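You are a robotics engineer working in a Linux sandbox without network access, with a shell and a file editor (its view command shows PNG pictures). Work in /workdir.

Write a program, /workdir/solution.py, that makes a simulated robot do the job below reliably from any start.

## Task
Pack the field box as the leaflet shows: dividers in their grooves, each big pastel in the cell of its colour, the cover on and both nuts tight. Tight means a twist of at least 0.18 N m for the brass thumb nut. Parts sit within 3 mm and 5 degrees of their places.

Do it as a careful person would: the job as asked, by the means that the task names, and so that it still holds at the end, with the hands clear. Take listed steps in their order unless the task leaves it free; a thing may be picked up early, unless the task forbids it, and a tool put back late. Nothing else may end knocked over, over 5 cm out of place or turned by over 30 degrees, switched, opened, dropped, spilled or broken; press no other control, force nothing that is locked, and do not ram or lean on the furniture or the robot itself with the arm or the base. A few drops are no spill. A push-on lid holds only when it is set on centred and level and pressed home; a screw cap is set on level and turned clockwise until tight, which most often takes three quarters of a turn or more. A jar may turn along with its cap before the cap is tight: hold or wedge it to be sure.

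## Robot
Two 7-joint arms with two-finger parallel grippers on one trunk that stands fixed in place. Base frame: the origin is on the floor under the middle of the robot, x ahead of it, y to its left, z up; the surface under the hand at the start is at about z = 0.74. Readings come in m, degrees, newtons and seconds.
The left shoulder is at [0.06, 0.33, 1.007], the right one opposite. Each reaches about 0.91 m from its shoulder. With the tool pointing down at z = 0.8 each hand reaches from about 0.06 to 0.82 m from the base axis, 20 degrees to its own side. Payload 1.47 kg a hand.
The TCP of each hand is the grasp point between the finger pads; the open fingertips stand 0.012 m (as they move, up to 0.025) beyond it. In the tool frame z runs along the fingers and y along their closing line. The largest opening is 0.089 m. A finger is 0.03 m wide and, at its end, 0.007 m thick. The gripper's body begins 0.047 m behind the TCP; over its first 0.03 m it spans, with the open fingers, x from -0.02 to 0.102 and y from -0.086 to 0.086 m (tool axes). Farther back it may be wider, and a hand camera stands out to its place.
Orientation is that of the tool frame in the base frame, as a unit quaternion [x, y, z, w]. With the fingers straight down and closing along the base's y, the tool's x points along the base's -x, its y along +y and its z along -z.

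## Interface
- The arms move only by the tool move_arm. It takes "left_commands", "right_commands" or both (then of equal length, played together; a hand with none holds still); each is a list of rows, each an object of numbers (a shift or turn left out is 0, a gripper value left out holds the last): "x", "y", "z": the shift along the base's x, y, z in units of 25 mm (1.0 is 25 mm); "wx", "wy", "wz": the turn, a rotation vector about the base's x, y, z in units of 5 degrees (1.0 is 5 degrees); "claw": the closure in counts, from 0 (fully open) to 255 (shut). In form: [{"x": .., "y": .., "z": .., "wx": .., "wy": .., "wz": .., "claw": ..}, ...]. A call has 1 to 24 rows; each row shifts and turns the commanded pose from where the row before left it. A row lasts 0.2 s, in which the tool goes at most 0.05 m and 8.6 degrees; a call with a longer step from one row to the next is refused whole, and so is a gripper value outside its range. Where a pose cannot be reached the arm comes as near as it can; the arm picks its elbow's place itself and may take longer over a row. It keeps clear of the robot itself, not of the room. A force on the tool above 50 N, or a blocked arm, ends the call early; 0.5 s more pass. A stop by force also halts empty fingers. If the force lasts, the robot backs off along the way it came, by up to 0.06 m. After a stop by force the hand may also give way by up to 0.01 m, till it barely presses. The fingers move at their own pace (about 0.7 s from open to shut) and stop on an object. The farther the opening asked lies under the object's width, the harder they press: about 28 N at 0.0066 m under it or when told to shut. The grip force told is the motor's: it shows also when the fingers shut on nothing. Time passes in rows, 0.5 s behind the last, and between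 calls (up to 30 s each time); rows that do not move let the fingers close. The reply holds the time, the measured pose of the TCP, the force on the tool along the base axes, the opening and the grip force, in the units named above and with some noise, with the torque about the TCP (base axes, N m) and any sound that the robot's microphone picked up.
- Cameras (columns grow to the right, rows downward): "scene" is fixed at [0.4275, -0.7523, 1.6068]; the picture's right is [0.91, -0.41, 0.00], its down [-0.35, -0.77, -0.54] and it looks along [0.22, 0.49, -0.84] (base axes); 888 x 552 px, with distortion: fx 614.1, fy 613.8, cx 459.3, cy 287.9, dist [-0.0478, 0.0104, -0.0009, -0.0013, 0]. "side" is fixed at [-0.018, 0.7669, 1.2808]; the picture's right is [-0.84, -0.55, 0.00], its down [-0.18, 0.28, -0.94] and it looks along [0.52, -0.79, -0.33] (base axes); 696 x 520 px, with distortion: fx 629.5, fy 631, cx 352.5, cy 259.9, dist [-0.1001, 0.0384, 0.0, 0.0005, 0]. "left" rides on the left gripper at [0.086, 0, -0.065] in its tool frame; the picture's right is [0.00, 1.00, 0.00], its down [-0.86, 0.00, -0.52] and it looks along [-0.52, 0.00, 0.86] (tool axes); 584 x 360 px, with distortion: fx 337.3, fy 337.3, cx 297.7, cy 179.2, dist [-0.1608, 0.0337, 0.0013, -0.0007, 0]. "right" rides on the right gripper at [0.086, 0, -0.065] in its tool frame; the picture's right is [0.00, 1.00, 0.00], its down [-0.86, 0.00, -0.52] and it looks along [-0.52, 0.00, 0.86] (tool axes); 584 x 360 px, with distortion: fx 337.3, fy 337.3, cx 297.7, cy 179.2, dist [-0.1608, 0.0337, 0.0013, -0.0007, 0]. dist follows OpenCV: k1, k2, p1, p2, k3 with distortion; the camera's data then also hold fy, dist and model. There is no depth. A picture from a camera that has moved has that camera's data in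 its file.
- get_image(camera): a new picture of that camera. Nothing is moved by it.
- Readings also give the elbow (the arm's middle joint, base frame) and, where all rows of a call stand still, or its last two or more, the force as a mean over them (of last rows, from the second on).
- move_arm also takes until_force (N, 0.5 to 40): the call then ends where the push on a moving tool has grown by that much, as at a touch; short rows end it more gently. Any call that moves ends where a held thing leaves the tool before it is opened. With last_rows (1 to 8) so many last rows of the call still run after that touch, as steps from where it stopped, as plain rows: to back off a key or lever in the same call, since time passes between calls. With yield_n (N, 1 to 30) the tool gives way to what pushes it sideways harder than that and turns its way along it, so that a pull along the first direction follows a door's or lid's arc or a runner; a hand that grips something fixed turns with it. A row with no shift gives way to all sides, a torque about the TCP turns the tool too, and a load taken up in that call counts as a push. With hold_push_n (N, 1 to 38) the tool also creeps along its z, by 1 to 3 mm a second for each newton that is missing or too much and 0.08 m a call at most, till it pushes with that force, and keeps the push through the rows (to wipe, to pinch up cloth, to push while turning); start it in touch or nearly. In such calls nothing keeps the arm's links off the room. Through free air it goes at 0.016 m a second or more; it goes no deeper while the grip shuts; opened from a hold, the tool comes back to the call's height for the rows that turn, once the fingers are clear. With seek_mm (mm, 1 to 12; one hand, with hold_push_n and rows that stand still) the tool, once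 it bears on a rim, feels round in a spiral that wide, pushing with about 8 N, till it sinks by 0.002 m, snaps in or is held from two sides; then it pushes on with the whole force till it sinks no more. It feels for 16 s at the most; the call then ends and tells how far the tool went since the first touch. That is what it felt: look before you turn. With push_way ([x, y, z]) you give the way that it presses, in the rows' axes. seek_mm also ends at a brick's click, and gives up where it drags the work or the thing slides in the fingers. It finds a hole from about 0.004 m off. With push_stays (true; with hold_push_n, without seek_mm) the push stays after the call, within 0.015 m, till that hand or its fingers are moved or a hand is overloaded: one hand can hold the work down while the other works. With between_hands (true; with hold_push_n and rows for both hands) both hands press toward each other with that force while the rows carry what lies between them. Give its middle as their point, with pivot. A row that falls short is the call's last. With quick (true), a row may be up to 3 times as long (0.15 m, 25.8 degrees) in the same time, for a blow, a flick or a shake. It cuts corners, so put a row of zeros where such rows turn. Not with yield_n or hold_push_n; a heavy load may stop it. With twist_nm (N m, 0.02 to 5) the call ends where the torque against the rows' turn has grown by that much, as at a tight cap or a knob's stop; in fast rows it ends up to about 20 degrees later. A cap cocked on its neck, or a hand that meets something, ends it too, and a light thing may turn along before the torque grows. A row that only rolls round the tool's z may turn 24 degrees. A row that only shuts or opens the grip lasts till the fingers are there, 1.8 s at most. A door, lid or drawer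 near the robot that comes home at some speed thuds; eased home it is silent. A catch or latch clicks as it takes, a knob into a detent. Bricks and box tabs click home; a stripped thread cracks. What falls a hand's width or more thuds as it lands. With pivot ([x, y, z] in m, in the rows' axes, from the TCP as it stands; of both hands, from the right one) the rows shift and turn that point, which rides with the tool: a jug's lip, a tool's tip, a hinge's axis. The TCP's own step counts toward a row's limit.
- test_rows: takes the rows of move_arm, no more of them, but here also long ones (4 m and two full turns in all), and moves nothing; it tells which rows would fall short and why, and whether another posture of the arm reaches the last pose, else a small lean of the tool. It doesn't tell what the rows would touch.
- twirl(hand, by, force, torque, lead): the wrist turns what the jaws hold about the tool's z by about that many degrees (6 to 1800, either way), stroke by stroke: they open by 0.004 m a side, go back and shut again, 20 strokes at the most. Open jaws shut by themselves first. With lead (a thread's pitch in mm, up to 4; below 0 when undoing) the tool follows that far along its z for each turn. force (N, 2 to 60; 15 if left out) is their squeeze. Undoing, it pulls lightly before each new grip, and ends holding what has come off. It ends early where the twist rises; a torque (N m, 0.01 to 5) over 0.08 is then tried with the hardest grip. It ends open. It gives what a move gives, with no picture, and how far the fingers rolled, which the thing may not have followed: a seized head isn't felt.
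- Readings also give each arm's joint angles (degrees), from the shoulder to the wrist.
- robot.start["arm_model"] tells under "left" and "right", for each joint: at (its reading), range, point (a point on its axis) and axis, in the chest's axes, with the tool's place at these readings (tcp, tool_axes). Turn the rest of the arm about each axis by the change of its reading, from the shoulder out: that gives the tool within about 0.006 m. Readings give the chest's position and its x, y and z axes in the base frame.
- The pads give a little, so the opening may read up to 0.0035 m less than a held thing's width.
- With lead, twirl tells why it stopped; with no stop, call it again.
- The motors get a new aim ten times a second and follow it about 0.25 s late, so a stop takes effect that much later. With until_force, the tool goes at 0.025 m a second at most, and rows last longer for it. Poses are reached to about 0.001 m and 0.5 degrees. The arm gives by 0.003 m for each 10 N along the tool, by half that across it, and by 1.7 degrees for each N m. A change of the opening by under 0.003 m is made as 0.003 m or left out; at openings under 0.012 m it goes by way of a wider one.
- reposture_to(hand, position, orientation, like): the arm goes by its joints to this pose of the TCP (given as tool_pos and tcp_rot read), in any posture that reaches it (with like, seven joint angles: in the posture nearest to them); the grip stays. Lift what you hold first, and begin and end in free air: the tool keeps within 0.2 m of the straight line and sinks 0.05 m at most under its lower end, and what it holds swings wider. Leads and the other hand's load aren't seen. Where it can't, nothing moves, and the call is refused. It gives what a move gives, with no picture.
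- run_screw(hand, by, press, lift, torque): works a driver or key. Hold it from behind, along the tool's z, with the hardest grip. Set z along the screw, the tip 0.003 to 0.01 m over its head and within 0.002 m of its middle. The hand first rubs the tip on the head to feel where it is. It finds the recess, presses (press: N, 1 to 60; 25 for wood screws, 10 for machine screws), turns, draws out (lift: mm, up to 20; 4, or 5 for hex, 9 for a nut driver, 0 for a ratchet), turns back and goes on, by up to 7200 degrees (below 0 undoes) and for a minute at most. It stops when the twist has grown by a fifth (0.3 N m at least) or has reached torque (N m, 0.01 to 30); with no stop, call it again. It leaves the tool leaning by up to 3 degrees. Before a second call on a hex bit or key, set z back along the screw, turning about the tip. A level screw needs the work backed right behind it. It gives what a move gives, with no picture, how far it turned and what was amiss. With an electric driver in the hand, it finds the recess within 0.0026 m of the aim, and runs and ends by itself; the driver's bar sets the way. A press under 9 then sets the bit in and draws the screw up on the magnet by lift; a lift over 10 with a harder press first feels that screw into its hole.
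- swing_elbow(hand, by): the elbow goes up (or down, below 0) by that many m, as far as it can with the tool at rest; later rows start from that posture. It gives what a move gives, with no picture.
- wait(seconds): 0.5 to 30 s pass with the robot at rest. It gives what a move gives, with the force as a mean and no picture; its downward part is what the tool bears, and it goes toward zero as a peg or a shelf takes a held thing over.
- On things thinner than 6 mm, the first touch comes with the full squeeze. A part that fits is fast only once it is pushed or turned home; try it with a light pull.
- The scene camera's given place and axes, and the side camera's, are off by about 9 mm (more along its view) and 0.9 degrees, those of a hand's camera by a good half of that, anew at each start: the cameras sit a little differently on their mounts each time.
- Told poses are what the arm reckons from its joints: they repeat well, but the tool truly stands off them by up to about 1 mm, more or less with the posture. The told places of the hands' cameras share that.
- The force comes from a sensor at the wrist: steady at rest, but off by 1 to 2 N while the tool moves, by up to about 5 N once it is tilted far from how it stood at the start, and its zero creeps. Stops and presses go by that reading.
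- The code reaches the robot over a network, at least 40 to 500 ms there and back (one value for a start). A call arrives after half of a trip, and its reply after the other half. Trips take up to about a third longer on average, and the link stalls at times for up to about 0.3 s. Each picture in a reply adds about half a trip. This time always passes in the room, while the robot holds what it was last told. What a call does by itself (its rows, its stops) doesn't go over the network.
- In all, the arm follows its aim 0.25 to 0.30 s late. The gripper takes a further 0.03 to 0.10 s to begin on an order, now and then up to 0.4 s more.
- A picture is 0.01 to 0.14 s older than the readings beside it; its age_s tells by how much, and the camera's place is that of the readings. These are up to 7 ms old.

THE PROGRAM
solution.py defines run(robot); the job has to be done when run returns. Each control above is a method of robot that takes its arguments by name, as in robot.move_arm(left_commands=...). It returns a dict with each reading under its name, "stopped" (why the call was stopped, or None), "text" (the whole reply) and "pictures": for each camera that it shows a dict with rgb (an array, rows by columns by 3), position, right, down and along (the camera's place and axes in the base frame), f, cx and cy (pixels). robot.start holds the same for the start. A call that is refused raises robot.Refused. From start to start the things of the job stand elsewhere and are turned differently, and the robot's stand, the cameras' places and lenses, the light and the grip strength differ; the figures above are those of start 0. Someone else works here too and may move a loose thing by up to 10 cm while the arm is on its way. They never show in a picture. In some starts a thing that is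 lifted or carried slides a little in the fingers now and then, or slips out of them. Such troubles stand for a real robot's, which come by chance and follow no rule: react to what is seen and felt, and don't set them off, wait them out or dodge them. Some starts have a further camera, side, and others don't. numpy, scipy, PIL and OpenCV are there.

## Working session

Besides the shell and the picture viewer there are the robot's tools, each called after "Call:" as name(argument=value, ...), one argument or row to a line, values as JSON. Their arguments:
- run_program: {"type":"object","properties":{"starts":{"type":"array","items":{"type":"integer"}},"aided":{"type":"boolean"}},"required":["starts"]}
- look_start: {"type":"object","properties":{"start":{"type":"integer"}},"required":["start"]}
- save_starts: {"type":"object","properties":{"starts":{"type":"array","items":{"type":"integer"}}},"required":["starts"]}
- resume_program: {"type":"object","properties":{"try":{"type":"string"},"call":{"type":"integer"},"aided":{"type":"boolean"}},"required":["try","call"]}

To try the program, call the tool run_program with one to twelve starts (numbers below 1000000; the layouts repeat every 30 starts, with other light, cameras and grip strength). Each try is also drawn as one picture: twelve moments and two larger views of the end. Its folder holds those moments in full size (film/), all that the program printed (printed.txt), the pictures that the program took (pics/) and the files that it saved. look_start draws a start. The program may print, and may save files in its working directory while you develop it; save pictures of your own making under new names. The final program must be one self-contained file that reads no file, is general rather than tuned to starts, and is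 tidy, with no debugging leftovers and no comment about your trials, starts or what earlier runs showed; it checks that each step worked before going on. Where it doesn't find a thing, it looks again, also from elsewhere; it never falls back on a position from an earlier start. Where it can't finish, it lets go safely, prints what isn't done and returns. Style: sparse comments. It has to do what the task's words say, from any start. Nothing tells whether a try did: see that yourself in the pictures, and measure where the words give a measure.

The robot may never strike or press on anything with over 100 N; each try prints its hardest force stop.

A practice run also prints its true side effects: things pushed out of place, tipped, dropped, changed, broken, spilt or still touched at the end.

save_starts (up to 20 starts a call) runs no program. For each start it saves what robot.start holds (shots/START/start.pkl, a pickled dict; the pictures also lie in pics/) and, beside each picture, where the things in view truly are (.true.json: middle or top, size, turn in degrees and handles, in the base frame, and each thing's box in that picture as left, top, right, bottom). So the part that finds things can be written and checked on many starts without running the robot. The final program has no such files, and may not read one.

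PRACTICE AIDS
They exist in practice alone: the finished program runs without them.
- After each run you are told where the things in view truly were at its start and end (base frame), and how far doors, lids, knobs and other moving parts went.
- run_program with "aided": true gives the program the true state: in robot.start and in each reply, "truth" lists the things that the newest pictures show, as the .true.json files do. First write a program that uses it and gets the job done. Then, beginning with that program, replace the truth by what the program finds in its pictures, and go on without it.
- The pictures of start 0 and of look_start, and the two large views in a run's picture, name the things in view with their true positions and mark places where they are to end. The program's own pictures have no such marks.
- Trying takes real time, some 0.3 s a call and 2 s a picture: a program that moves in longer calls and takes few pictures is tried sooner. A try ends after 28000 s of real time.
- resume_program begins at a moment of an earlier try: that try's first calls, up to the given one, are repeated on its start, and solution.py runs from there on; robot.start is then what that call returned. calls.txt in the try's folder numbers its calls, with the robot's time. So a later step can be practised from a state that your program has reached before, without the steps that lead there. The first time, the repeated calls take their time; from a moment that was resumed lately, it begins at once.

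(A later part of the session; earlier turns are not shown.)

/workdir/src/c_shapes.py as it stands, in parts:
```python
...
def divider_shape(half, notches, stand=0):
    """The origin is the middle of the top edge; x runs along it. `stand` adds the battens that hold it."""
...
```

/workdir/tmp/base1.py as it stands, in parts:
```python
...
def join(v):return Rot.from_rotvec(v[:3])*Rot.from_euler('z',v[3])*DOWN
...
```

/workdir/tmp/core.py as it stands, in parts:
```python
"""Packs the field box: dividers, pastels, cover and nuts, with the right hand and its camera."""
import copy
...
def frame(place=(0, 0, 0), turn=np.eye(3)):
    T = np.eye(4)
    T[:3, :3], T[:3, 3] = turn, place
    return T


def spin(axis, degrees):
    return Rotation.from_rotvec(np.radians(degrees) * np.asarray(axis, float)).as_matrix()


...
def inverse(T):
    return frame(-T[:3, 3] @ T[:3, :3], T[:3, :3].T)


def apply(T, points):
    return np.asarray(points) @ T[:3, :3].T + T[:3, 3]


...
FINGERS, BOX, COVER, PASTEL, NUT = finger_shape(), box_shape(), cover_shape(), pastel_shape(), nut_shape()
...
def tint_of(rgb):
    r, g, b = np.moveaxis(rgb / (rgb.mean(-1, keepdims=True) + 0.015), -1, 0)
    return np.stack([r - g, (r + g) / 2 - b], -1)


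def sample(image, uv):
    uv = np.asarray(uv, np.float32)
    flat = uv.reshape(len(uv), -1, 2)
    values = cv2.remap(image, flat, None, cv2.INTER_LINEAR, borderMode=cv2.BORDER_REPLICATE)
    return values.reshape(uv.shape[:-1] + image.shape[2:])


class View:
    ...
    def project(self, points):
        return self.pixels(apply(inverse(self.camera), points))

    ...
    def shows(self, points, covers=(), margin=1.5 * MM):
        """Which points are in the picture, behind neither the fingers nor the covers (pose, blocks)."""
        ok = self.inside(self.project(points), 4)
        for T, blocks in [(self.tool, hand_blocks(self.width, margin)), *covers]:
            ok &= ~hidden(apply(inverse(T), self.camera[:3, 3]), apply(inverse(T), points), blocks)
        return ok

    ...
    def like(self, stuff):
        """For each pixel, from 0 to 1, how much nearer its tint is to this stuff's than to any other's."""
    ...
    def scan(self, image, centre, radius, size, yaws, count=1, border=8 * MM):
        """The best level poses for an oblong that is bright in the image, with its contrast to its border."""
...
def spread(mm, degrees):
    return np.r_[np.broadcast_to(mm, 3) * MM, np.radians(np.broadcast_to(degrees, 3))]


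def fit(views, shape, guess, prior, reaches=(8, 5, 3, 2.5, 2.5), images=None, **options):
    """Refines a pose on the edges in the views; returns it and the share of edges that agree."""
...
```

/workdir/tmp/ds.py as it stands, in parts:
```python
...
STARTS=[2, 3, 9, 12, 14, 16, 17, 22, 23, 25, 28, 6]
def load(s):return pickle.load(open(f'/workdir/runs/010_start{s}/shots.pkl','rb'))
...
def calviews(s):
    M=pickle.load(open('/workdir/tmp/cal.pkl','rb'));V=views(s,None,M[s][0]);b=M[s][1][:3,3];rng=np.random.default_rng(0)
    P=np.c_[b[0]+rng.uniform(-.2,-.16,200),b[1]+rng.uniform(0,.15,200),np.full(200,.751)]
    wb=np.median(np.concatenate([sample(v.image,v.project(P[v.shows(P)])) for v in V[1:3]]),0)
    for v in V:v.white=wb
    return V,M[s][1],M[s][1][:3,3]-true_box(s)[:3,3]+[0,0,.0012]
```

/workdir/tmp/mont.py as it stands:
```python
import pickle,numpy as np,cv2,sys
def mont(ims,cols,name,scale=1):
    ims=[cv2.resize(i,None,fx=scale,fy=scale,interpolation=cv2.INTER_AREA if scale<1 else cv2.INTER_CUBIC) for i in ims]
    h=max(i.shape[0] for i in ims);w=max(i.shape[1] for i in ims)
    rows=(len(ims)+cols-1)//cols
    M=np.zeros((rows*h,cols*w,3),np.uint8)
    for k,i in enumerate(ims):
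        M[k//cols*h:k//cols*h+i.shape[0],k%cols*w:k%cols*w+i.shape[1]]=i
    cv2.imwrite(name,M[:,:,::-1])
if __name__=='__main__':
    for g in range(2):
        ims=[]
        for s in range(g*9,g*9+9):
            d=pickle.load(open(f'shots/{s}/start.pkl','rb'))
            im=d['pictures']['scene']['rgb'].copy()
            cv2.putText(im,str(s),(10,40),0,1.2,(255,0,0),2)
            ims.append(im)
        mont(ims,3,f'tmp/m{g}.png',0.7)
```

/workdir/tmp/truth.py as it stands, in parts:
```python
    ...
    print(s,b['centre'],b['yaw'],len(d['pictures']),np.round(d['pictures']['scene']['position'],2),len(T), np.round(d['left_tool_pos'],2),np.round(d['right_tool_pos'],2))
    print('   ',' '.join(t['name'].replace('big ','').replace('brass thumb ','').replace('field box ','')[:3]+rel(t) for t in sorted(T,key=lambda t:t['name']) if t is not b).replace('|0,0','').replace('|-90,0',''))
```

View /workdir/tmp/a.png

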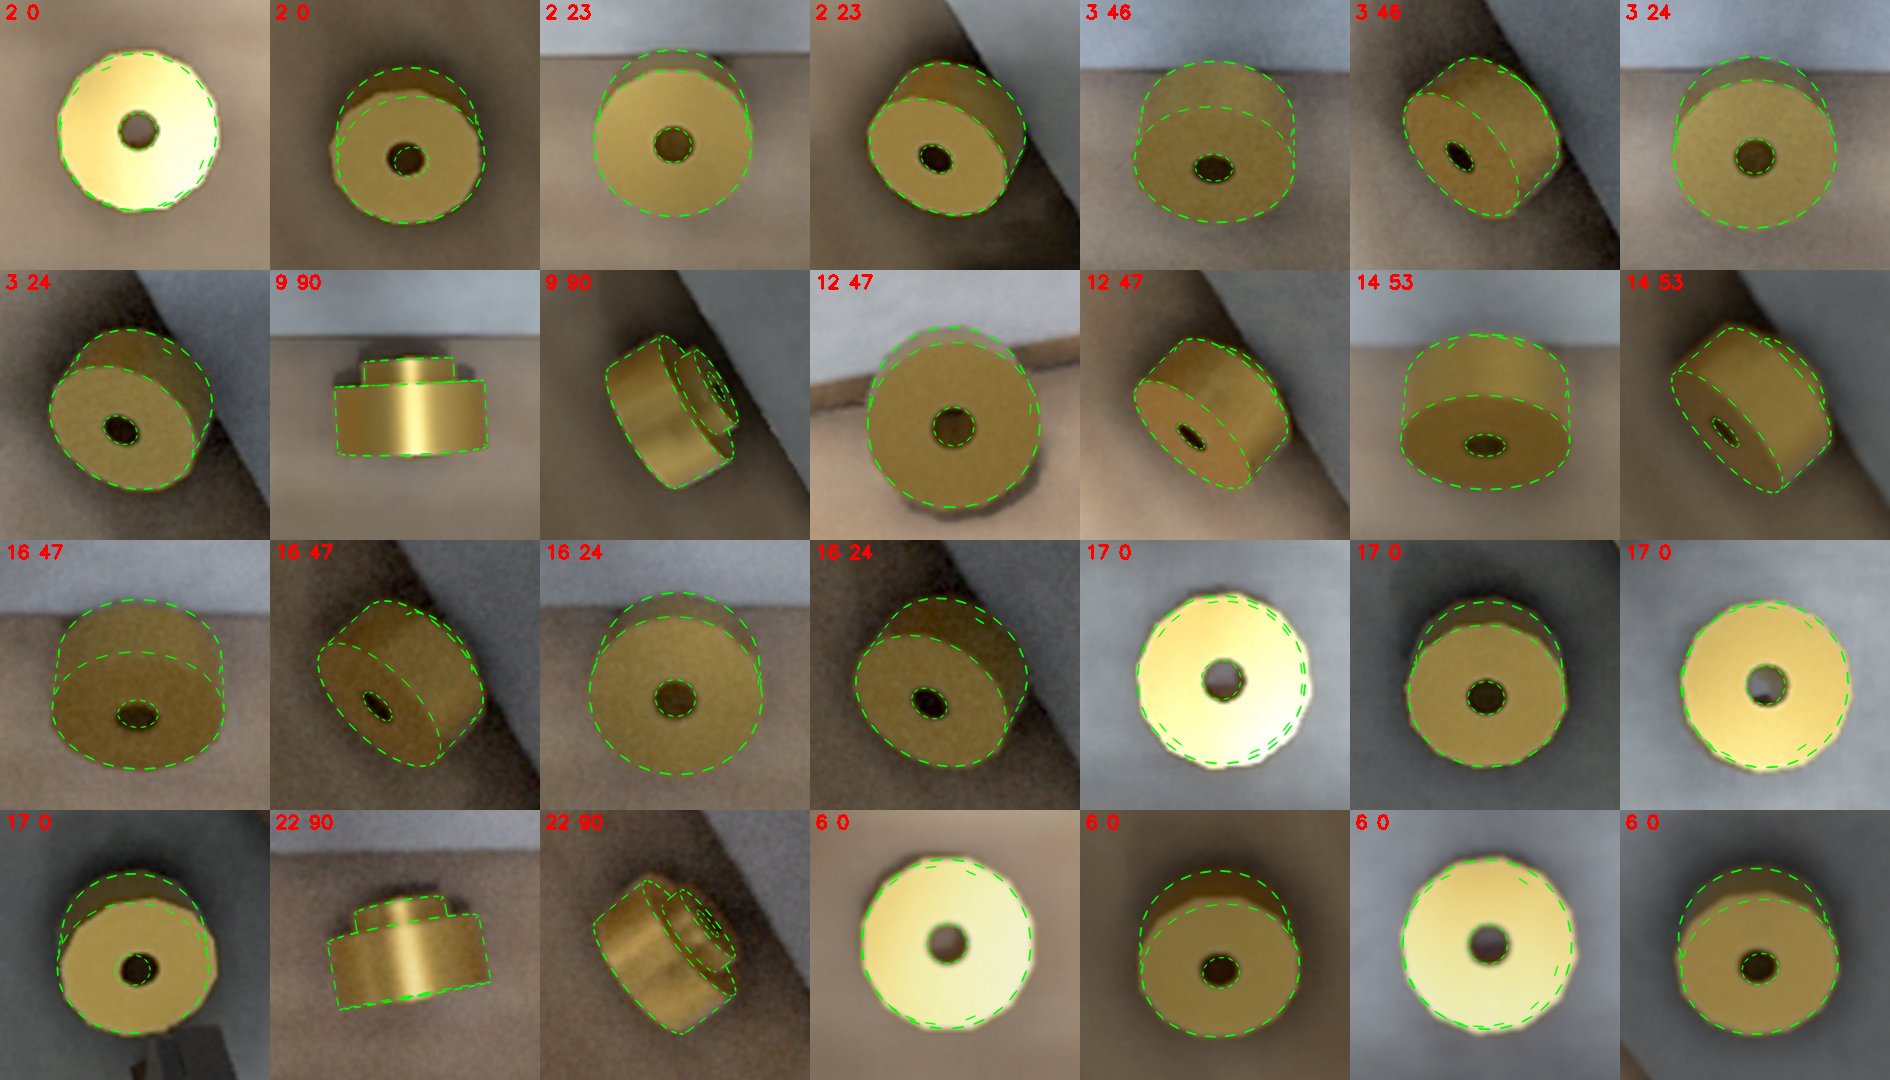

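```bash
cd /workdir; cat > tmp/t11.py <<'E'
import sys;sys.path.insert(0,'/workdir/tmp')
from ds import *
import time
LONG,SHORT=divider_shape(88.8,(-44,0,44),60),divider_shape(72.6,(),50)
def handle(v):
    level=v.image.mean(2)/np.mean(v.white);return 1-v.like('wood')*np.clip(level*4-2,0,1).astype(np.float32)
ims=[]
for s in STARTS:
    V,B,off=calviews(s);D=load(s);V=V[:3];c0=np.r_[B[:2,3]-[.08,0],.76];t0=time.time()
    def near(T):
        t=min([t for t in D['truth'] if 'board' not in t['name']],key=lambda t:np.linalg.norm((t['centre']+off-T[:3,3])[:2]));d=np.linalg.norm((t['centre']+off-T[:3,3])[:2])*1e3
        return '%s%d'%(t['name'].replace('big ','').replace('brass thumb ','').replace('field box ','')[:3],d)
    def cands(f,z,size,yaws,n):
        c=c0.copy();c[2]=z
        C=sorted([x for v in V for x in v.scan(f(v),c,.5,size,yaws,n)],key=lambda x:-x[0])
        return [x for x in C if (np.abs(apply(inverse(B),x[1][:3,3])[:2])>(.085,.115)).any() and x[1][0,3]<B[0,3]+.1]
    print(s)
    C=cands(lambda v:v.like('wood'),.762,(.11,.02),np.arange(0,180,10),4)
    out=[]
    for sc,T in C[:10]:
        T[2,3]=B[2,3]-.008
        r=[max((fit(V,S,T@frame((a,0,0)),spread((10,6,.01),(.01,.01,4)),(8,5,3,2.5)) for a in (-.012,0,.012)),key=lambda r:r[1]) for S in (LONG,SHORT)]
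        out.append('%.2f %s L%.2f %s S%.2f %s'%(sc,near(T),r[0][1],near(r[0][0]),r[1][1],near(r[1][0])))
    print('  div',' | '.join(out))
    C=cands(handle,.775,(.08,.018),np.arange(0,180,6),2);out=[]
    for sc,T in C[:4]:
        T=T@frame((0,0,0),spin(Z,90));T[2,3]=B[2,3]-.028;T,q=fit(V,COVER,T,spread((10,10,.01),(.01,.01,5)),(10,7,4,2.5));out.append('%.2f %.2f %s'%(sc,q,near(T)))
    print('  cov',' | '.join(out))
    for col in ('brown','yellow','orange','blue','brass'):
        C=cands(lambda v:v.like(col),.76,*(((.056,.02),np.arange(0,180,10),3) if col!='brass' else ((.02,.02),[0],5)))
        print('  ',col,' '.join('%.2f:%s'%(sc,near(T)) for sc,T in C[:5+4*(col=='brass')]))
    print('  t %.1f'%(time.time()-t0))
    if s in (2,17,25):
        for im in (V[1].like('wood'),handle(V[1]),V[1].like('brown'),V[1].like('brass')):ims.append(np.uint8(np.dstack([im*255]*3)))
mont(ims,4,'tmp/a.png',.8)
E
python3 tmp/t11.py
```

```text
2
  div 0.76 lon3 L0.94 lon0 S0.93 lon5 | 0.74 sho6 L0.78 sho2 S0.94 sho0 | 0.72 sho4 L0.72 sho5 S0.89 sho0 | 0.71 sho7 L0.70 sho0 S0.87 sho0 | 0.71 lon18 L0.90 lon5 S0.93 lon5 | 0.68 lon3 L0.94 lon0 S0.93 lon5 | 0.67 lon25 L0.90 lon4 S0.93 lon15 | 0.63 sho2 L0.79 sho15 S0.94 sho0 | 0.62 sho15 L0.79 sho15 S0.94 sho0 | 0.61 lon18 L0.90 lon5 S0.93 lon5
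  cov 0.95 0.91 cov0 | 0.82 0.91 cov0 | 0.71 0.29 cov120 | 0.71 0.62 cov11
   brown 0.83:bro2 0.82:bro2 0.47:bro20 0.39:bro23 0.38:bro20
   yellow 0.94:yel1 0.89:yel2 0.50:yel22 0.50:yel21 0.45:yel19
   orange 0.84:ora0 0.54:ora9 0.44:ora24 0.44:ora20
   blue 0.87:blu1 0.47:blu22 0.44:blu25
   brass 0.83:nut4 0.82:nut3 0.77:nut7 0.64:yel17 0.62:yel18 0.60:nut3 0.59:yel15 0.56:yel17
  t 10.5
3
  div 0.77 lon6 L0.93 lon0 S0.94 lon2 | 0.75 sho6 L0.76 sho7 S0.92 sho0 | 0.74 sho4 L0.74 sho5 S0.89 sho0 | 0.74 sho7 L0.71 sho2 S0.86 sho0 | 0.72 lon3 L0.93 lon0 S0.94 lon2 | 0.69 lon15 L0.93 lon0 S0.93 lon4 | 0.68 lon0 L0.93 lon0 S0.94 lon2 | 0.67 sho5 L0.80 sho16 S0.92 sho0 | 0.66 lon28 L0.86 lon12 S0.92 lon16 | 0.63 lon18 L0.89 lon4 S0.93 lon4
  cov 0.88 0.91 cov0 | 0.88 0.91 cov0 | 0.71 0.60 cov12 | 0.63 0.24 cov117
   brown 0.82:bro2 0.81:bro2 0.47:bro20 0.43:bro20 0.25:sho21
   yellow 0.95:yel5 0.52:yel18 0.47:yel22 0.29:nut9 0.25:nut21
   orange 0.86:ora7 0.78:ora7 0.41:ora22 0.37:ora29
   blue 0.86:blu2 0.54:blu23 0.44:blu10
   brass 0.80:nut2 0.71:nut3 0.70:nut11 0.57:yel18 0.57:yel19 0.46:nut8
  t 10.9
9
  div 0.76 sho4 L0.72 sho5 S0.90 sho0 | 0.76 lon6 L0.95 lon0 S0.94 lon4 | 0.73 lon3 L0.95 lon0 S0.94 lon4 | 0.73 sho3 L0.77 sho3 S0.95 sho0 | 0.71 sho7 L0.70 sho0 S0.88 sho0 | 0.68 lon15 L0.95 lon0 S0.94 lon4 | 0.66 lon28 L0.88 lon13 S0.94 lon16 | 0.66 lon18 L0.92 lon4 S0.94 lon2 | 0.66 ora38 L0.27 ora34 S0.28 ora34 | 0.63 lon25 L0.90 lon5 S0.94 lon16
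  cov 0.90 0.93 cov0 | 0.78 0.93 cov0 | 0.64 0.43 cov90 | 0.64 0.30 cov121
   brown 0.89:bro2 0.86:bro2 0.48:bro20 0.45:bro20 0.41:sho21
   yellow 0.92:yel1 0.65:yel10 0.50:yel22 0.40:yel26 0.26:nut2
   orange 0.97:ora1 0.84:ora1 0.52:ora20 0.41:ora20
   blue 0.91:blu1 0.87:blu1 0.50:blu20 0.46:blu20
   brass 0.84:nut4 0.79:nut2 0.76:nut6 0.66:yel19 0.66:yel15 0.59:yel16 0.53:nut0 0.50:nut6
  t 11.9
12
  div 0.76 sho6 L0.71 sho2 S0.87 sho0 | 0.72 sho10 L0.68 sho3 S0.83 sho4 | 0.68 lon0 L0.86 lon0 S0.86 lon15 | 0.64 sho7 L0.74 sho15 S0.94 sho0 | 0.64 sho12 L0.69 sho5 S0.79 sho0 | 0.64 lon21 L0.80 lon4 S0.85 lon15 | 0.63 sho5 L0.75 sho15 S0.87 sho0 | 0.60 lon3 L0.86 lon0 S0.86 lon16 | 0.60 lon21 L0.80 lon5 S0.84 lon15 | 0.55 sho7 L0.69 sho1 S0.90 sho0
  cov 0.92 0.94 cov0 | 0.91 0.94 cov0 | 0.82 0.66 cov12 | 0.64 0.22 cov108
   brown 0.85:bro2 0.83:bro2 0.46:bro20 0.42:bro20 0.39:bro23
   yellow 0.95:yel1 0.86:yel1 0.49:yel20 0.42:yel20
   orange 0.95:ora3 0.52:ora23 0.48:ora18
   blue 0.88:blu4 0.48:blu22
   brass 0.77:nut1 0.69:yel17 0.69:yel17 0.60:yel17 0.59:yel17 0.58:nut13 0.57:nut3
  t 12.1
14
  div 0.79 lon3 L0.91 lon0 S0.92 lon1 | 0.76 lon3 L0.91 lon0 S0.92 lon7 | 0.75 sho3 L0.73 sho2 S0.90 sho0 | 0.74 sho4 L0.70 sho7 S0.87 sho0 | 0.71 lon25 L0.88 lon4 S0.92 lon16 | 0.70 sho7 L0.47 sho3 S0.56 sho3 | 0.67 lon18 L0.88 lon4 S0.93 lon1 | 0.66 lon25 L0.84 lon12 S0.89 lon17 | 0.65 sho5 L0.76 sho16 S0.90 sho0 | 0.63 lon18 L0.88 lon4 S0.92 lon5
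  cov 0.81 0.90 cov0 | 0.74 0.90 cov0 | 0.71 0.35 cov82 | 0.59 0.26 cov122
   brown 0.90:bro2 0.87:bro2 0.48:bro20 0.44:bro20 0.40:bro23
   yellow 0.94:yel0 0.75:yel2 0.46:yel22 0.46:yel22 0.38:yel18
   orange 0.91:ora1 0.88:ora1 0.48:ora22 0.47:ora21 0.47:ora22
   blue 0.92:blu4 0.47:blu24
   brass 0.86:nut1 0.83:nut2 0.71:nut1 0.61:nut8 0.58:yel19 0.53:yel18 0.48:yel18 0.45:yel16 0.38:nut5
  t 10.6
16
  div 0.79 lon6 L0.93 lon0 S0.93 lon5 | 0.75 lon3 L0.92 lon0 S0.93 lon5 | 0.74 sho7 L0.70 sho7 S0.87 sho0 | 0.70 sho6 L0.78 sho2 S0.94 sho0 | 0.69 sho7 L0.71 sho1 S0.86 sho0 | 0.67 lon28 L0.83 lon15 S0.92 lon16 | 0.66 lon18 L0.92 lon0 S0.93 lon0 | 0.65 lon25 L0.87 lon11 S0.93 lon16 | 0.64 sho15 L0.75 sho16 S0.87 sho0 | 0.63 lon15 L0.93 lon0 S0.93 lon5
  cov 0.76 0.91 cov0 | 0.70 0.23 cov84 | 0.66 0.20 cov99 | 0.50 0.57 cov10
   brown 0.90:bro2 0.88:bro2 0.50:bro20 0.45:sho24 0.44:bro20
   yellow 0.97:yel1 0.85:yel1 0.51:yel20 0.47:yel23 0.42:yel20
   orange 0.91:ora4 0.48:ora24 0.47:ora19
   blue 0.90:blu5 0.48:blu22
   brass 0.85:nut2 0.72:nut13 0.72:yel17 0.69:nut3 0.68:yel17 0.65:nut2 0.58:yel17 0.57:yel17
  t 10.9
17
  div 0.73 sho0 L0.68 sho16 S0.84 sho0 | 0.73 lon2 L0.51 lon4 S0.56 lon16 | 0.67 cov110 L0.24 cov113 S0.29 cov107 | 0.66 lon22 L0.70 lon19 S0.56 lon16 | 0.63 sho22 L0.69 sho9 S0.79 sho6 | 0.63 lon21 L0.79 lon5 S0.83 lon8 | 0.61 sho21 L0.67 sho9 S0.77 sho7 | 0.52 lon50 L0.60 lon42 S0.69 lon36 | 0.48 cov83 L0.51 cov78 S0.62 cov83 | 0.47 cov79 L0.52 cov86 S0.58 cov77
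  cov 0.95 0.91 cov0 | 0.90 0.91 cov0 | 0.72 0.32 cov121 | 0.70 0.52 cov26
   brown 0.86:bro0 0.82:bro0 0.48:bro21 0.45:bro22
   yellow 0.48:yel15 0.30:yel28 0.27:nut0
   orange 0.94:ora1 0.83:ora8 0.53:ora19 0.48:ora22 0.42:ora29
   blue 0.97:blu0 0.52:blu21
   brass 0.85:nut0 0.79:nut1 0.75:nut0 0.62:yel15 0.28:cov123
  t 10.9
22
  div 0.72 lon3 L0.92 lon0 S0.92 lon1 | 0.70 sho6 L0.80 sho2 S0.95 sho0 | 0.64 lon18 L0.92 lon0 S0.92 lon4 | 0.64 sho4 L0.74 sho5 S0.87 sho0 | 0.64 sho4 L0.70 sho2 S0.85 sho0 | 0.63 lon25 L0.86 lon11 S0.91 lon16 | 0.60 lon3 L0.92 lon0 S0.92 lon1 | 0.59 sho5 L0.84 sho15 S0.95 sho0 | 0.58 sho15 L0.83 sho15 S0.95 sho0 | 0.54 lon18 L0.92 lon0 S0.92 lon4
  cov 0.88 0.90 cov0 | 0.88 0.90 cov0 | 0.75 0.61 cov12 | 0.59 0.34 cov110
   brown 0.85:bro2 0.83:bro1 0.42:bro23 0.41:bro23 0.41:bro20
   yellow 0.92:yel3 0.48:yel19 0.44:yel25 0.28:yel16
   orange 0.94:ora1 0.93:ora3 0.48:ora21 0.47:ora24 0.46:ora22
   blue 0.91:blu1 0.89:blu1 0.47:blu23 0.46:blu20
   brass 0.83:nut0 0.79:nut2 0.63:yel17 0.61:yel18 0.57:nut0 0.55:nut3 0.43:nut12 0.38:yel21
  t 11.0
23
  div 0.66 sho5 L0.74 sho0 S0.93 sho0 | 0.60 sho6 L0.70 sho6 S0.88 sho0 | 0.59 sho27 L0.74 sho15 S0.82 sho16 | 0.59 sho9 L0.64 sho7 S0.91 sho0 | 0.58 sho1 L0.74 sho5 S0.93 sho0 | 0.55 sho15 L0.64 sho2 S0.91 sho0 | 0.55 sho16 L0.71 sho12 S0.93 sho0 | 0.52 lon9 L0.87 lon0 S0.85 lon5 | 0.52 sho30 L0.61 sho16 S0.71 sho22 | 0.52 sho13 L0.68 sho15 S0.91 sho0
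  cov 0.77 0.93 cov0 | 0.60 0.55 cov13 | 0.42 0.30 sho46 | 0.39 0.93 cov0
   brown 0.47:bro0 0.40:bro0
   yellow 0.92:yel0 0.84:yel3 0.49:yel21 0.48:yel22 0.45:yel25
   orange 0.67:ora3 0.37:ora24 0.31:ora20
   blue 0.94:blu0 0.92:blu2 0.48:blu23 0.47:blu22
   brass 0.85:nut2 0.83:nut1 0.68:yel18 0.66:yel22 0.65:yel9 0.65:yel16 0.65:nut5 0.64:nut2 0.32:ora14
  t 11.1
25
  div 0.74 sho10 L0.49 sho15 S0.64 sho0 | 0.74 sho3 L0.65 sho0 S0.85 sho1 | 0.72 lon6 L0.79 lon1 S0.80 lon18 | 0.72 lon3 L0.77 lon0 S0.81 lon16 | 0.71 sho9 L0.46 sho3 S0.59 sho2 | 0.66 sho12 L0.53 sho20 S0.65 sho0 | 0.65 lon18 L0.79 lon1 S0.79 lon18 | 0.63 lon25 L0.69 lon12 S0.81 lon16 | 0.62 lon28 L0.68 lon15 S0.80 lon18 | 0.59 lon15 L0.77 lon0 S0.81 lon16
  cov 0.93 0.83 cov1 | 0.93 0.83 cov1 | 0.71 0.50 cov26 | 0.70 0.20 cov115
   brown 0.83:bro5 0.79:bro2 0.41:bro20 0.39:bro23 0.20:sho27
   yellow 0.88:yel2 0.49:yel24 0.28:nut10
   orange 0.93:ora2 0.90:ora5 0.52:ora24 0.47:ora17 0.47:ora22
   blue 0.92:blu3 0.84:blu9 0.49:blu18 0.39:blu31
   brass 0.83:nut2 0.77:nut3 0.71:nut1 0.69:yel16 0.67:yel20 0.58:nut6
  t 11.5
28
  div 0.77 lon3 L0.91 lon0 S0.92 lon5 | 0.75 sho4 L0.72 sho8 S0.86 sho0 | 0.75 sho6 L0.76 sho2 S0.93 sho0 | 0.74 sho7 L0.64 sho0 S0.63 sho23 | 0.72 lon0 L0.91 lon0 S0.92 lon1 | 0.68 lon25 L0.88 lon4 S0.91 lon17 | 0.67 sho2 L0.79 sho15 S0.93 sho0 | 0.66 lon18 L0.89 lon4 S0.92 lon5 | 0.64 sho15 L0.79 sho15 S0.93 sho0 | 0.63 lon21 L0.88 lon4 S0.91 lon17
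  cov 0.89 0.91 cov0 | 0.85 0.35 cov78 | 0.76 0.91 cov0 | 0.58 0.52 cov14
   brown 0.86:bro2 0.83:bro2 0.47:bro20 0.44:bro20 0.38:bro23
   yellow 0.94:yel1 0.85:yel2 0.52:yel21 0.47:yel23 0.42:yel20
   orange 0.91:ora0 0.50:ora22
   blue 0.90:blu1 0.49:blu19
   brass 0.81:nut5 0.76:nut8 0.69:yel18 0.69:yel17 0.63:nut5 0.60:yel17 0.54:yel18
  t 10.0
6
  div 0.78 lon0 L0.94 lon0 S0.94 lon0 | 0.75 sho7 L0.69 sho4 S0.86 sho1 | 0.75 lon3 L0.94 lon0 S0.93 lon5 | 0.72 sho6 L0.75 sho2 S0.93 sho0 | 0.70 lon21 L0.91 lon4 S0.92 lon15 | 0.69 sho7 L0.68 sho1 S0.88 sho0 | 0.67 lon18 L0.91 lon4 S0.94 lon0 | 0.65 sho15 L0.72 sho15 S0.86 sho1 | 0.64 lon21 L0.91 lon5 S0.94 lon5 | 0.64 lon25 L0.91 lon5 S0.93 lon16
  cov 0.92 0.90 cov0 | 0.73 0.90 cov0 | 0.71 0.55 cov73 | 0.67 0.25 cov110
   brown 0.78:bro2 0.78:bro2 0.44:bro20 0.43:bro20 0.39:lon12
   yellow 0.93:yel5 0.89:yel5 0.49:yel21 0.48:yel18 0.45:yel23
   orange 0.93:ora1 0.83:ora3 0.51:ora20 0.41:ora20
   blue 0.90:blu3 0.86:blu1 0.49:blu20 0.48:blu20
   brass 0.83:nut1 0.78:nut6 0.63:yel17 0.62:yel17 0.61:yel20 0.47:yel16 0.32:nut1
  t 10.2
```

View /workdir/tmp/a.png

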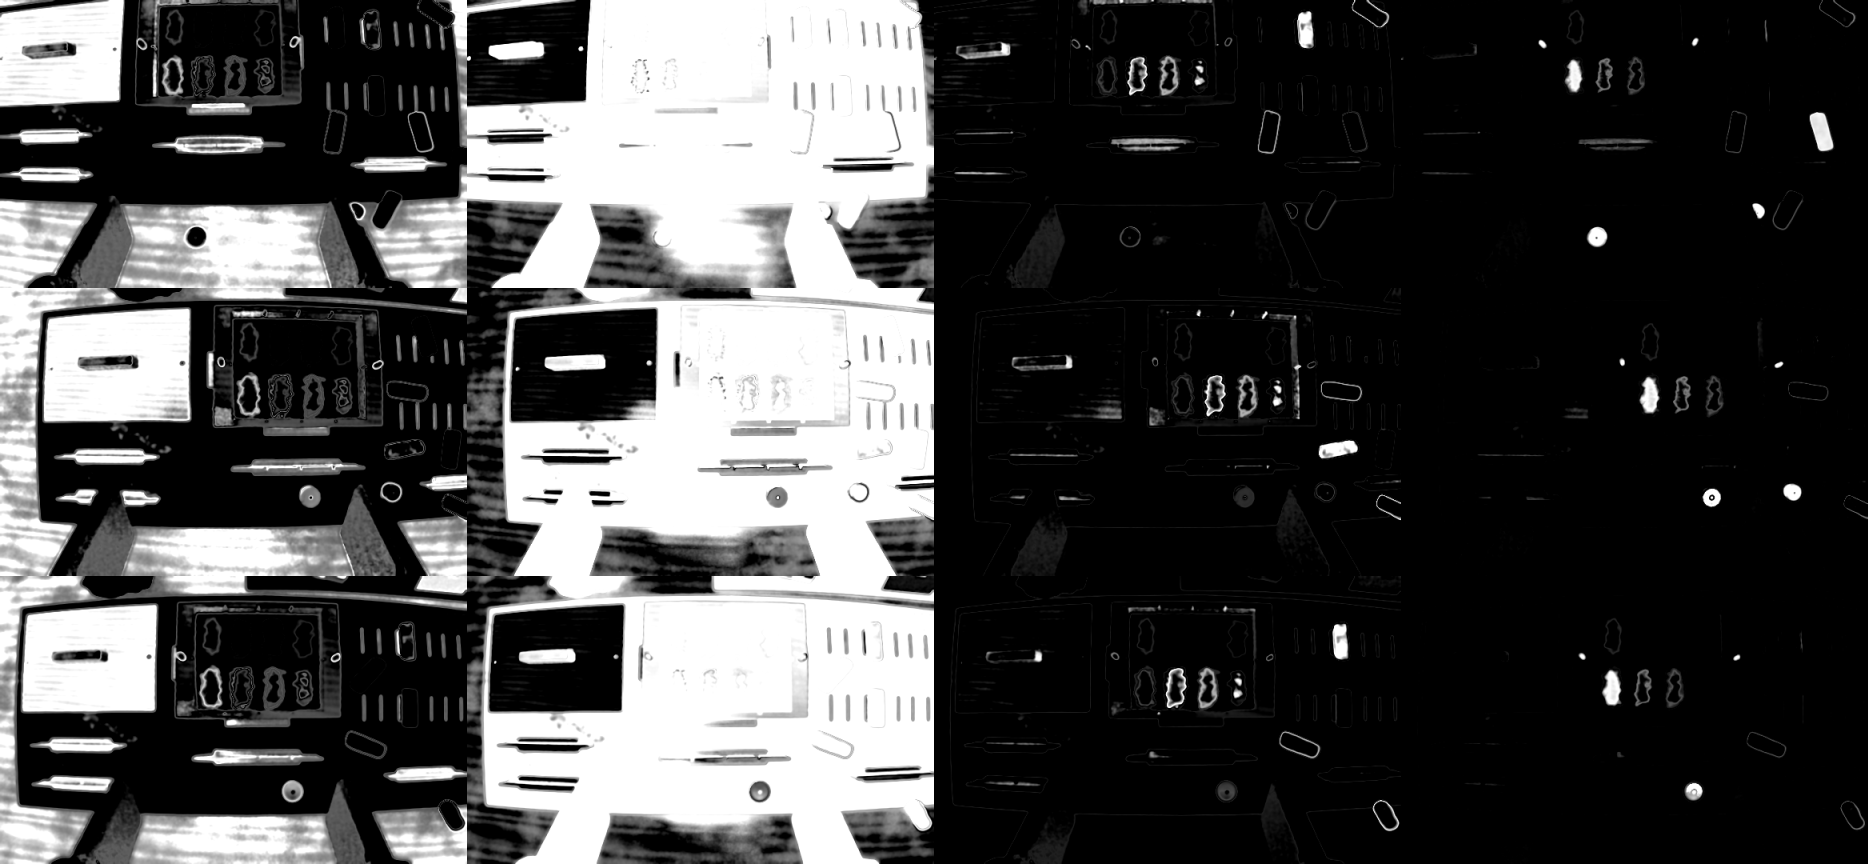

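```bash
cd /workdir; cat > tmp/t12.py <<'E'
import sys;sys.path.insert(0,'/workdir/tmp')
from ds import *
rng=np.random.default_rng(0)
for s in STARTS:
    V,B,off=calviews(s);D=load(s);b=B[:3,3]
    def get(P,vs):
        c=np.concatenate([sample(cv2.GaussianBlur(v.rgb,(0,0),1.1),v.project(P[v.shows(P)]))/v.white for v in vs if v.shows(P).any()])
        t=tint_of(c);return '(%.2f %.2f L%.2f)'%(*np.median(t,0),np.median(c.mean(1)))
    tr={t['name']:t for t in D['truth']}
    def on(n,a,w,z,y0=0):t=tr[n];return np.array(t['centre'])+off+np.c_[rng.uniform(-a,a,60),y0+rng.uniform(-w,w,60),np.full(60,z)]@spin(Z,t['yaw']).T
    k=[i for i,x in enumerate(D['shots']) if x['tag']=='big brown pastel'][0]
    print('%2d'%s,V[0].white.round(),'brown',get(on('big brown pastel',.02,.005,0),V[:3]),get(on('big brown pastel',.02,.005,0),V[k:k+2]),'rim',get(b+np.c_[rng.uniform(-.07,.07,60),rng.choice([-1,1],60)*rng.uniform(.092,.106,60),np.zeros(60)],V[3:8]),'cov',get(on('field box cover',.09,.01,-.011,.05),V[:3]),'tab',get(np.c_[b[0]+rng.uniform(-.3,-.25,60),b[1]+rng.uniform(-.2,.1,60),np.full(60,.74)],V[:3]),'long',get(on('long divider',.05,.004,0),V[:3]),'or',get(on('big orange pastel',.02,.005,0),V[:3]))
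E
python3 tmp/t12.py
```

```text
 2 [141. 149. 155.] brown (0.47 0.47 L0.47) (0.53 0.55 L0.23) rim (0.31 0.30 L0.44) cov (0.30 0.47 L0.95) tab (0.26 0.39 L0.88) long (0.30 0.44 L0.70) or (0.86 0.99 L0.87)
 3 [125. 139. 157.] brown (0.47 0.45 L0.47) (0.52 0.52 L0.23) rim (0.30 0.28 L0.46) cov (0.30 0.46 L0.99) tab (0.25 0.38 L0.87) long (0.29 0.43 L0.71) or (0.88 1.01 L0.88)
 9 [120. 130. 140.] brown (0.50 0.49 L0.42) (0.56 0.56 L0.24) rim (0.31 0.29 L0.47) cov (0.32 0.48 L0.93) tab (0.28 0.39 L0.87) long (0.32 0.46 L0.55) or (0.91 1.03 L0.76)
12 [127. 130. 134.] brown (0.47 0.46 L0.51) (0.55 0.56 L0.24) rim (0.31 0.28 L0.53) cov (0.29 0.45 L1.09) tab (0.26 0.37 L0.86) long (0.29 0.42 L0.72) or (0.94 1.06 L0.72)
14 [126. 136. 144.] brown (0.48 0.48 L0.44) (0.54 0.55 L0.24) rim (0.30 0.29 L0.51) cov (0.31 0.48 L0.90) tab (0.27 0.39 L0.82) long (0.31 0.45 L0.68) or (0.91 1.02 L0.76)
16 [114. 120. 130.] brown (0.49 0.48 L0.46) (0.58 0.57 L0.22) rim (0.32 0.30 L0.46) cov (0.31 0.49 L0.99) tab (0.27 0.39 L0.87) long (0.31 0.46 L0.76) or (0.88 0.99 L0.84)
17 [105. 111. 116.] brown (0.49 0.49 L0.50) (0.53 0.54 L0.36) rim (0.29 0.28 L0.63) cov (0.29 0.46 L1.25) tab (0.25 0.37 L1.06) long (0.27 0.41 L0.92) or (0.92 1.04 L0.80)
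22 [113. 114. 117.] brown (0.50 0.46 L0.44) (0.56 0.55 L0.25) rim (0.30 0.26 L0.51) cov (0.31 0.45 L0.99) tab (0.27 0.37 L0.93) long (0.30 0.43 L0.73) or (0.90 1.01 L0.82)
23 [137. 133. 137.] brown (0.43 0.42 L0.65) (0.47 0.47 L0.35) rim (0.24 0.23 L0.61) cov (0.23 0.37 L1.27) tab (0.19 0.32 L1.19) long (0.23 0.37 L0.93) or (0.62 0.90 L1.14)
25 [117. 120. 132.] brown (0.49 0.47 L0.51) (0.54 0.55 L0.27) rim (0.28 0.27 L0.61) cov (0.29 0.46 L1.21) tab (0.26 0.38 L0.95) long (0.28 0.42 L0.84) or (0.93 1.02 L0.63)
28 [126. 142. 155.] brown (0.47 0.46 L0.46) (0.52 0.52 L0.24) rim (0.31 0.29 L0.48) cov (0.31 0.47 L0.97) tab (0.27 0.38 L0.85) long (0.30 0.44 L0.73) or (0.89 0.99 L0.82)
 6 [120. 127. 136.] brown (0.49 0.48 L0.45) (0.54 0.53 L0.32) rim (0.31 0.29 L0.45) cov (0.31 0.47 L0.92) tab (0.26 0.39 L0.89) long (0.30 0.45 L0.74) or (0.90 1.02 L0.81)
```

```bash
cd /workdir; cut -c1-420 runs/009_start0/printed.txt | tail -60; cut -c1-260 runs/009_start0/calls.txt | tail -32
```

```text
189 440.0 s get_image
190 441.3 s move_arm
191 441.5 s get_image
192 444.3 s move_arm
193 445.9 s move_arm
194 446.8 s move_arm
195 447.8 s move_arm
196 448.7 s move_arm
197 449.7 s move_arm
198 450.6 s move_arm
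199 450.8 s get_image
200 452.1 s move_arm
201 453.0 s move_arm
202 454.4 s move_arm
203 456.1 s move_arm
204 456.3 s get_image
205 460.5 s move_arm
206 461.8 s move_arm
207 463.7 s move_arm
208 464.8 s move_arm
209 465.0 s get_image
210 469.4 s move_arm
211 469.6 s get_image
212 471.6 s move_arm
213 521.3 s twirl
214 521.5 s get_image
215 571.5 s twirl
216 571.7 s get_image
217 628.3 s twirl
218 628.5 s get_image
219 629.7 s move_arm
220 629.9 s get_image
```

```bash
cd /workdir; cut -c1-260 runs/007_start0/printed.txt | tail -50; ls runs/007_start0 runs/008_start0
```

```text
runs/007_start0:
calls.txt
film
film.png
log.txt
pics
printed.txt
shots.pkl
solution.py

runs/008_start0:
calls.txt
film
film.png
log.txt
pics
printed.txt
shots.pkl
solution.py
```

```bash
cd /workdir; cut -c1-600 runs/009_start0/log.txt | tail -42; tail -45 runs/009_start0/solution.py
```

```text
hover [717.   54.9 822.6] e [-0.6  0.7 -0. ] [0.2 0.  0. ] F [-0.3, -0.4, 0.3] [0.06, -0.03, 0.02] w 0.0887 0.1  []
grip [738.4  55.  777.6] e [-0.5  1.   0.8] [0.2 0.  0.3] F [-1.8, -1.2, 3.6] [-0.12, 0.13, -0.15] w 0.0801 27.7  []
[34.2, 64.3, -3.9, 56.7, -15.5, 38.8, 43.2]
lift [738.1  54.9 797.4] e [-0.8  0.9  0.6] [0.1 0.  0.4] F [-0.2, -0.1, -1.1] [0.03, 0.0, -0.01] w 0.0801 27.2  []
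over [ 728.2 -199.7  835.4] e [-0.3  0.3 -0.1] [0.1 0.  0. ] F [0.0, 0.1, -1.3] [0.0, 0.01, -0.01] w 0.0801 28.1  []
    in [ 728.2 -199.9  811.3] e [-0.3  0.1  1.8] [0.1 0.  0. ] F [-0.6, 0.4, 1.3] [0.22, 0.05, 0.08] w 0.0801 27.6 3 (right hand): the force on the tool changed by as much as was asked; the  []
open [ 728.3 -200.   811.3] e [ 0.1 -0.1  0. ] [0. 0. 0.] F [-0.5, 0.3, 0.4] [-0.03, -0.04, -0.02] w 0.0887 0.1  []
grip [ 474.6 -263.   767.8] e [-0.4  0.  -0.2] [ 0.   0.1 -0. ] F [-0.2, 0.4, 0.6] [-0.03, -0.04, 0.0] w 0.024 27.3  []
over [ 730.4 -300.   838.3] e [-0.2 -0.  -0.5] [0. 0. 0.] F [-0.3, 0.4, 0.0] [-0.06, -0.06, 0.0] w 0.024 27.8  []
    in [ 730.  -299.5  833.3] e [-0.6  0.5 14.5] [-0.   0.1 -0. ] F [0.1, 0.3, -0.4] [-0.03, 0.01, -0.01] w 0.024 27.5 8 (right hand): the force on the tool changed by as much as was asked; the  []
twirl [ 730.7 -299.4  831.7] e [ 0.7  0.1 -1.6] [-0.2 -0.3 -0.5] F [-0.2, 0.3, 0.4] [-0.02, -0.03, 0.0] w 0.0372 0.1  ['fingers rolled: 720.0', 'strokes: 6']
339.6 None
twirl [ 729.3 -299.4  829.9] e [-0.7  0.1 -3.4] [-0.8  0.1 -0.6] F [-0.3, 0.1, 0.5] [0.01, -0.03, 0.0] w 0.0364 0.1  ['fingers rolled: 720.0', 'strokes: 6']
389.9 None
twirl [ 730.  -298.9  828.6] e [ 0.   0.6 -4.7] [-1.6  0.5 -1.1] F [0.2, 0.1, 0.0] [0.0, 0.02, -0.02] w 0.0372 0.1  ['fingers rolled: 720.0', 'strokes: 6']
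439.8 None
grip [ 482.2 -373.2  768.5] e [ 0.5 -0.3  0.8] [0. 0. 0.] F [0.1, -0.4, 0.3] [0.1, 0.0, -0.02] w 0.0252 25.4  []
over [ 731.2 -100.3  839.1] e [-0.6  0.3 -1.4] [-0.   0.   0.1] F [0.0, 0.2, -0.6] [0.0, 0.0, -0.02] w 0.0252 25.8  []
    in [ 731.5 -100.5  825.4] e [-0.3  0.1  4.9] [0. 0. 0.] F [0.4, -0.1, 0.4] [0.04, 0.01, -0.03] w 0.0245 22.8 18 (right hand): the force on the tool changed by as much as was asked; the []
turn [ 730.2 -101.3  825.2] e [-1.3 -0.8 -0.2] [  -0.    -0.2 -120.3] F [-3.2, -2.0, 2.2] [0.09, 0.14, 0.0] w 0.024 23.1  []
twirl [730.8 -99.9 823.7] e [ 0.6  1.4 -1.5] [-0.  -0.  -0.2] F [0.0, -0.3, 0.2] [0.08, -0.01, -0.02] w 0.0372 0.0  ['fingers rolled: 720.0', 'strokes: 5']
521.3 None
twirl [730.4 -99.7 821.9] e [ 0.2  1.6 -3.3] [ 0.5 -0.1 -0.4] F [0.2, -0.3, 0.4] [0.08, 0.01, -0.03] w 0.0372 0.1  ['fingers rolled: 720.0', 'strokes: 5']
571.5 None
twirl [730.4 -99.3 820.4] e [ 0.2  2.  -4.8] [1.000e+00 1.000e-01 1.492e+02] F [0.0, -0.1, 0.1] [0.04, 0.0, -0.03] w 0.0364 0.0 e wrist rose to the torque asked for ['fingers rolled: 619.0', 'strokes: 6']
628.3 the twist at the wrist rose to the torque asked for
        s.p,s.R=p,R
        for i in range(0,n,24):
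            s.last=s.r.move_arm(right_commands=rows[i:i+24],**kw)
            if s.last['stopped']:break
        if tag or s.last['stopped'] or np.linalg.norm(s.pose()[0]-p)>.002:s.show(tag or 'go')
        if s.last['stopped']:s.sync()
    def dz(s,d,**kw):s.go(s.p+[0,0,d],**kw)
    def grip(s,w,tag=None):
        s.last=s.r.move_arm(right_commands=[{'claw':claw(w)}])
        if tag:s.show(tag)
    def exact(s,p,R=None):
        s.go(p,R)
        for i in range(5):
            e=np.array(p)-s.pose()[0]
            if np.abs(e[:2]).max()<.00021:break
            s.go(s.p+e*.8)
    def shot(s,c='right'):
        r=s.r.get_image(camera=c);r['read']={k:v for k,v in s.last.items() if k not in('pictures','text')};s.shots.append(r);s.save();return r
    def save(s):
        pickle.dump(s.shots,open('shots.pkl','wb'))
    def begin(s):
        l=np.array(s.last['left_tool_pos']);d=(np.array([.35,.4,1.])-l)/.025/12
        s.last=s.r.move_arm(left_commands=[dict(zip('xyz',map(float,d)))]*12)
        s.last=s.r.reposture_to(hand='right',position=[.55,-.25,.98],orientation=list(ori(180).as_quat()),like=[9,10,0,100,0,60,9]);s.sync();s.show('home');LOG(s.last['right_joint angles'])
def run(robot):
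    a=A(robot)
    # cover by the handle's ends, leaning outward
    R=ori(180,-25)
    a.go([.72,0,.90],R,w=.0887);a.sync();a.exact([.741,.055,.772]-R.apply([0,0,.006+.05]),R);a.shot();a.show('hover')
    a.exact([.741,.055,.772]-R.apply([0,0,.006]),R);a.shot();a.grip(0,'grip');a.shot();pg=a.pose()[0];LOG(a.last['right_joint angles'])
    a.dz(.02,step=.005,tag='lift');a.dz(.06);a.shot()
    d=np.array([-.01,-.255,0])
    a.go(pg+d+[0,0,.08]);a.sync();a.exact(pg+d+[0,0,.058]);a.shot();a.show('over')
    a.dz(-.026,step=.001,until_force=2.5,tag='    in');a.shot()
    a.grip(.0887,'open');a.dz(.05);a.go([.72,-.2,.90],ori(180));a.shot()
    for (x,y),sy,mode in (((.475,-.263),-.3,0),((.482,-.373),-.1,1)):
        a.go([x,y,.90],ori(180),w=.04);a.sync();a.exact([x,y,.80]);a.shot();a.exact([x,y,.74+.003+.025]);a.grip(.015,'grip');pg=a.pose()[0]
        a.dz(.12);a.shot()
        a.go([.731,sy,.87]);a.sync();a.exact([.731+pg[0]-x,sy+pg[1]-y,pg[2]+.063+.008]);a.shot();a.show('over')
        a.dz(-.02,step=.001,until_force=2.5,tag='    in');a.shot()
        if mode:
            a.last=robot.move_arm(right_commands=[{'wz':-4}]*6,hold_push_n=4);a.show('turn');a.sync()
        for k in range(3):
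            a.last=robot.twirl(hand='right',by=720,torque=.25,lead=1.);a.show('twirl');LOG(a.last['time_s'],a.last['stopped']);a.shot()
        a.sync();a.dz(.05);a.shot()
```

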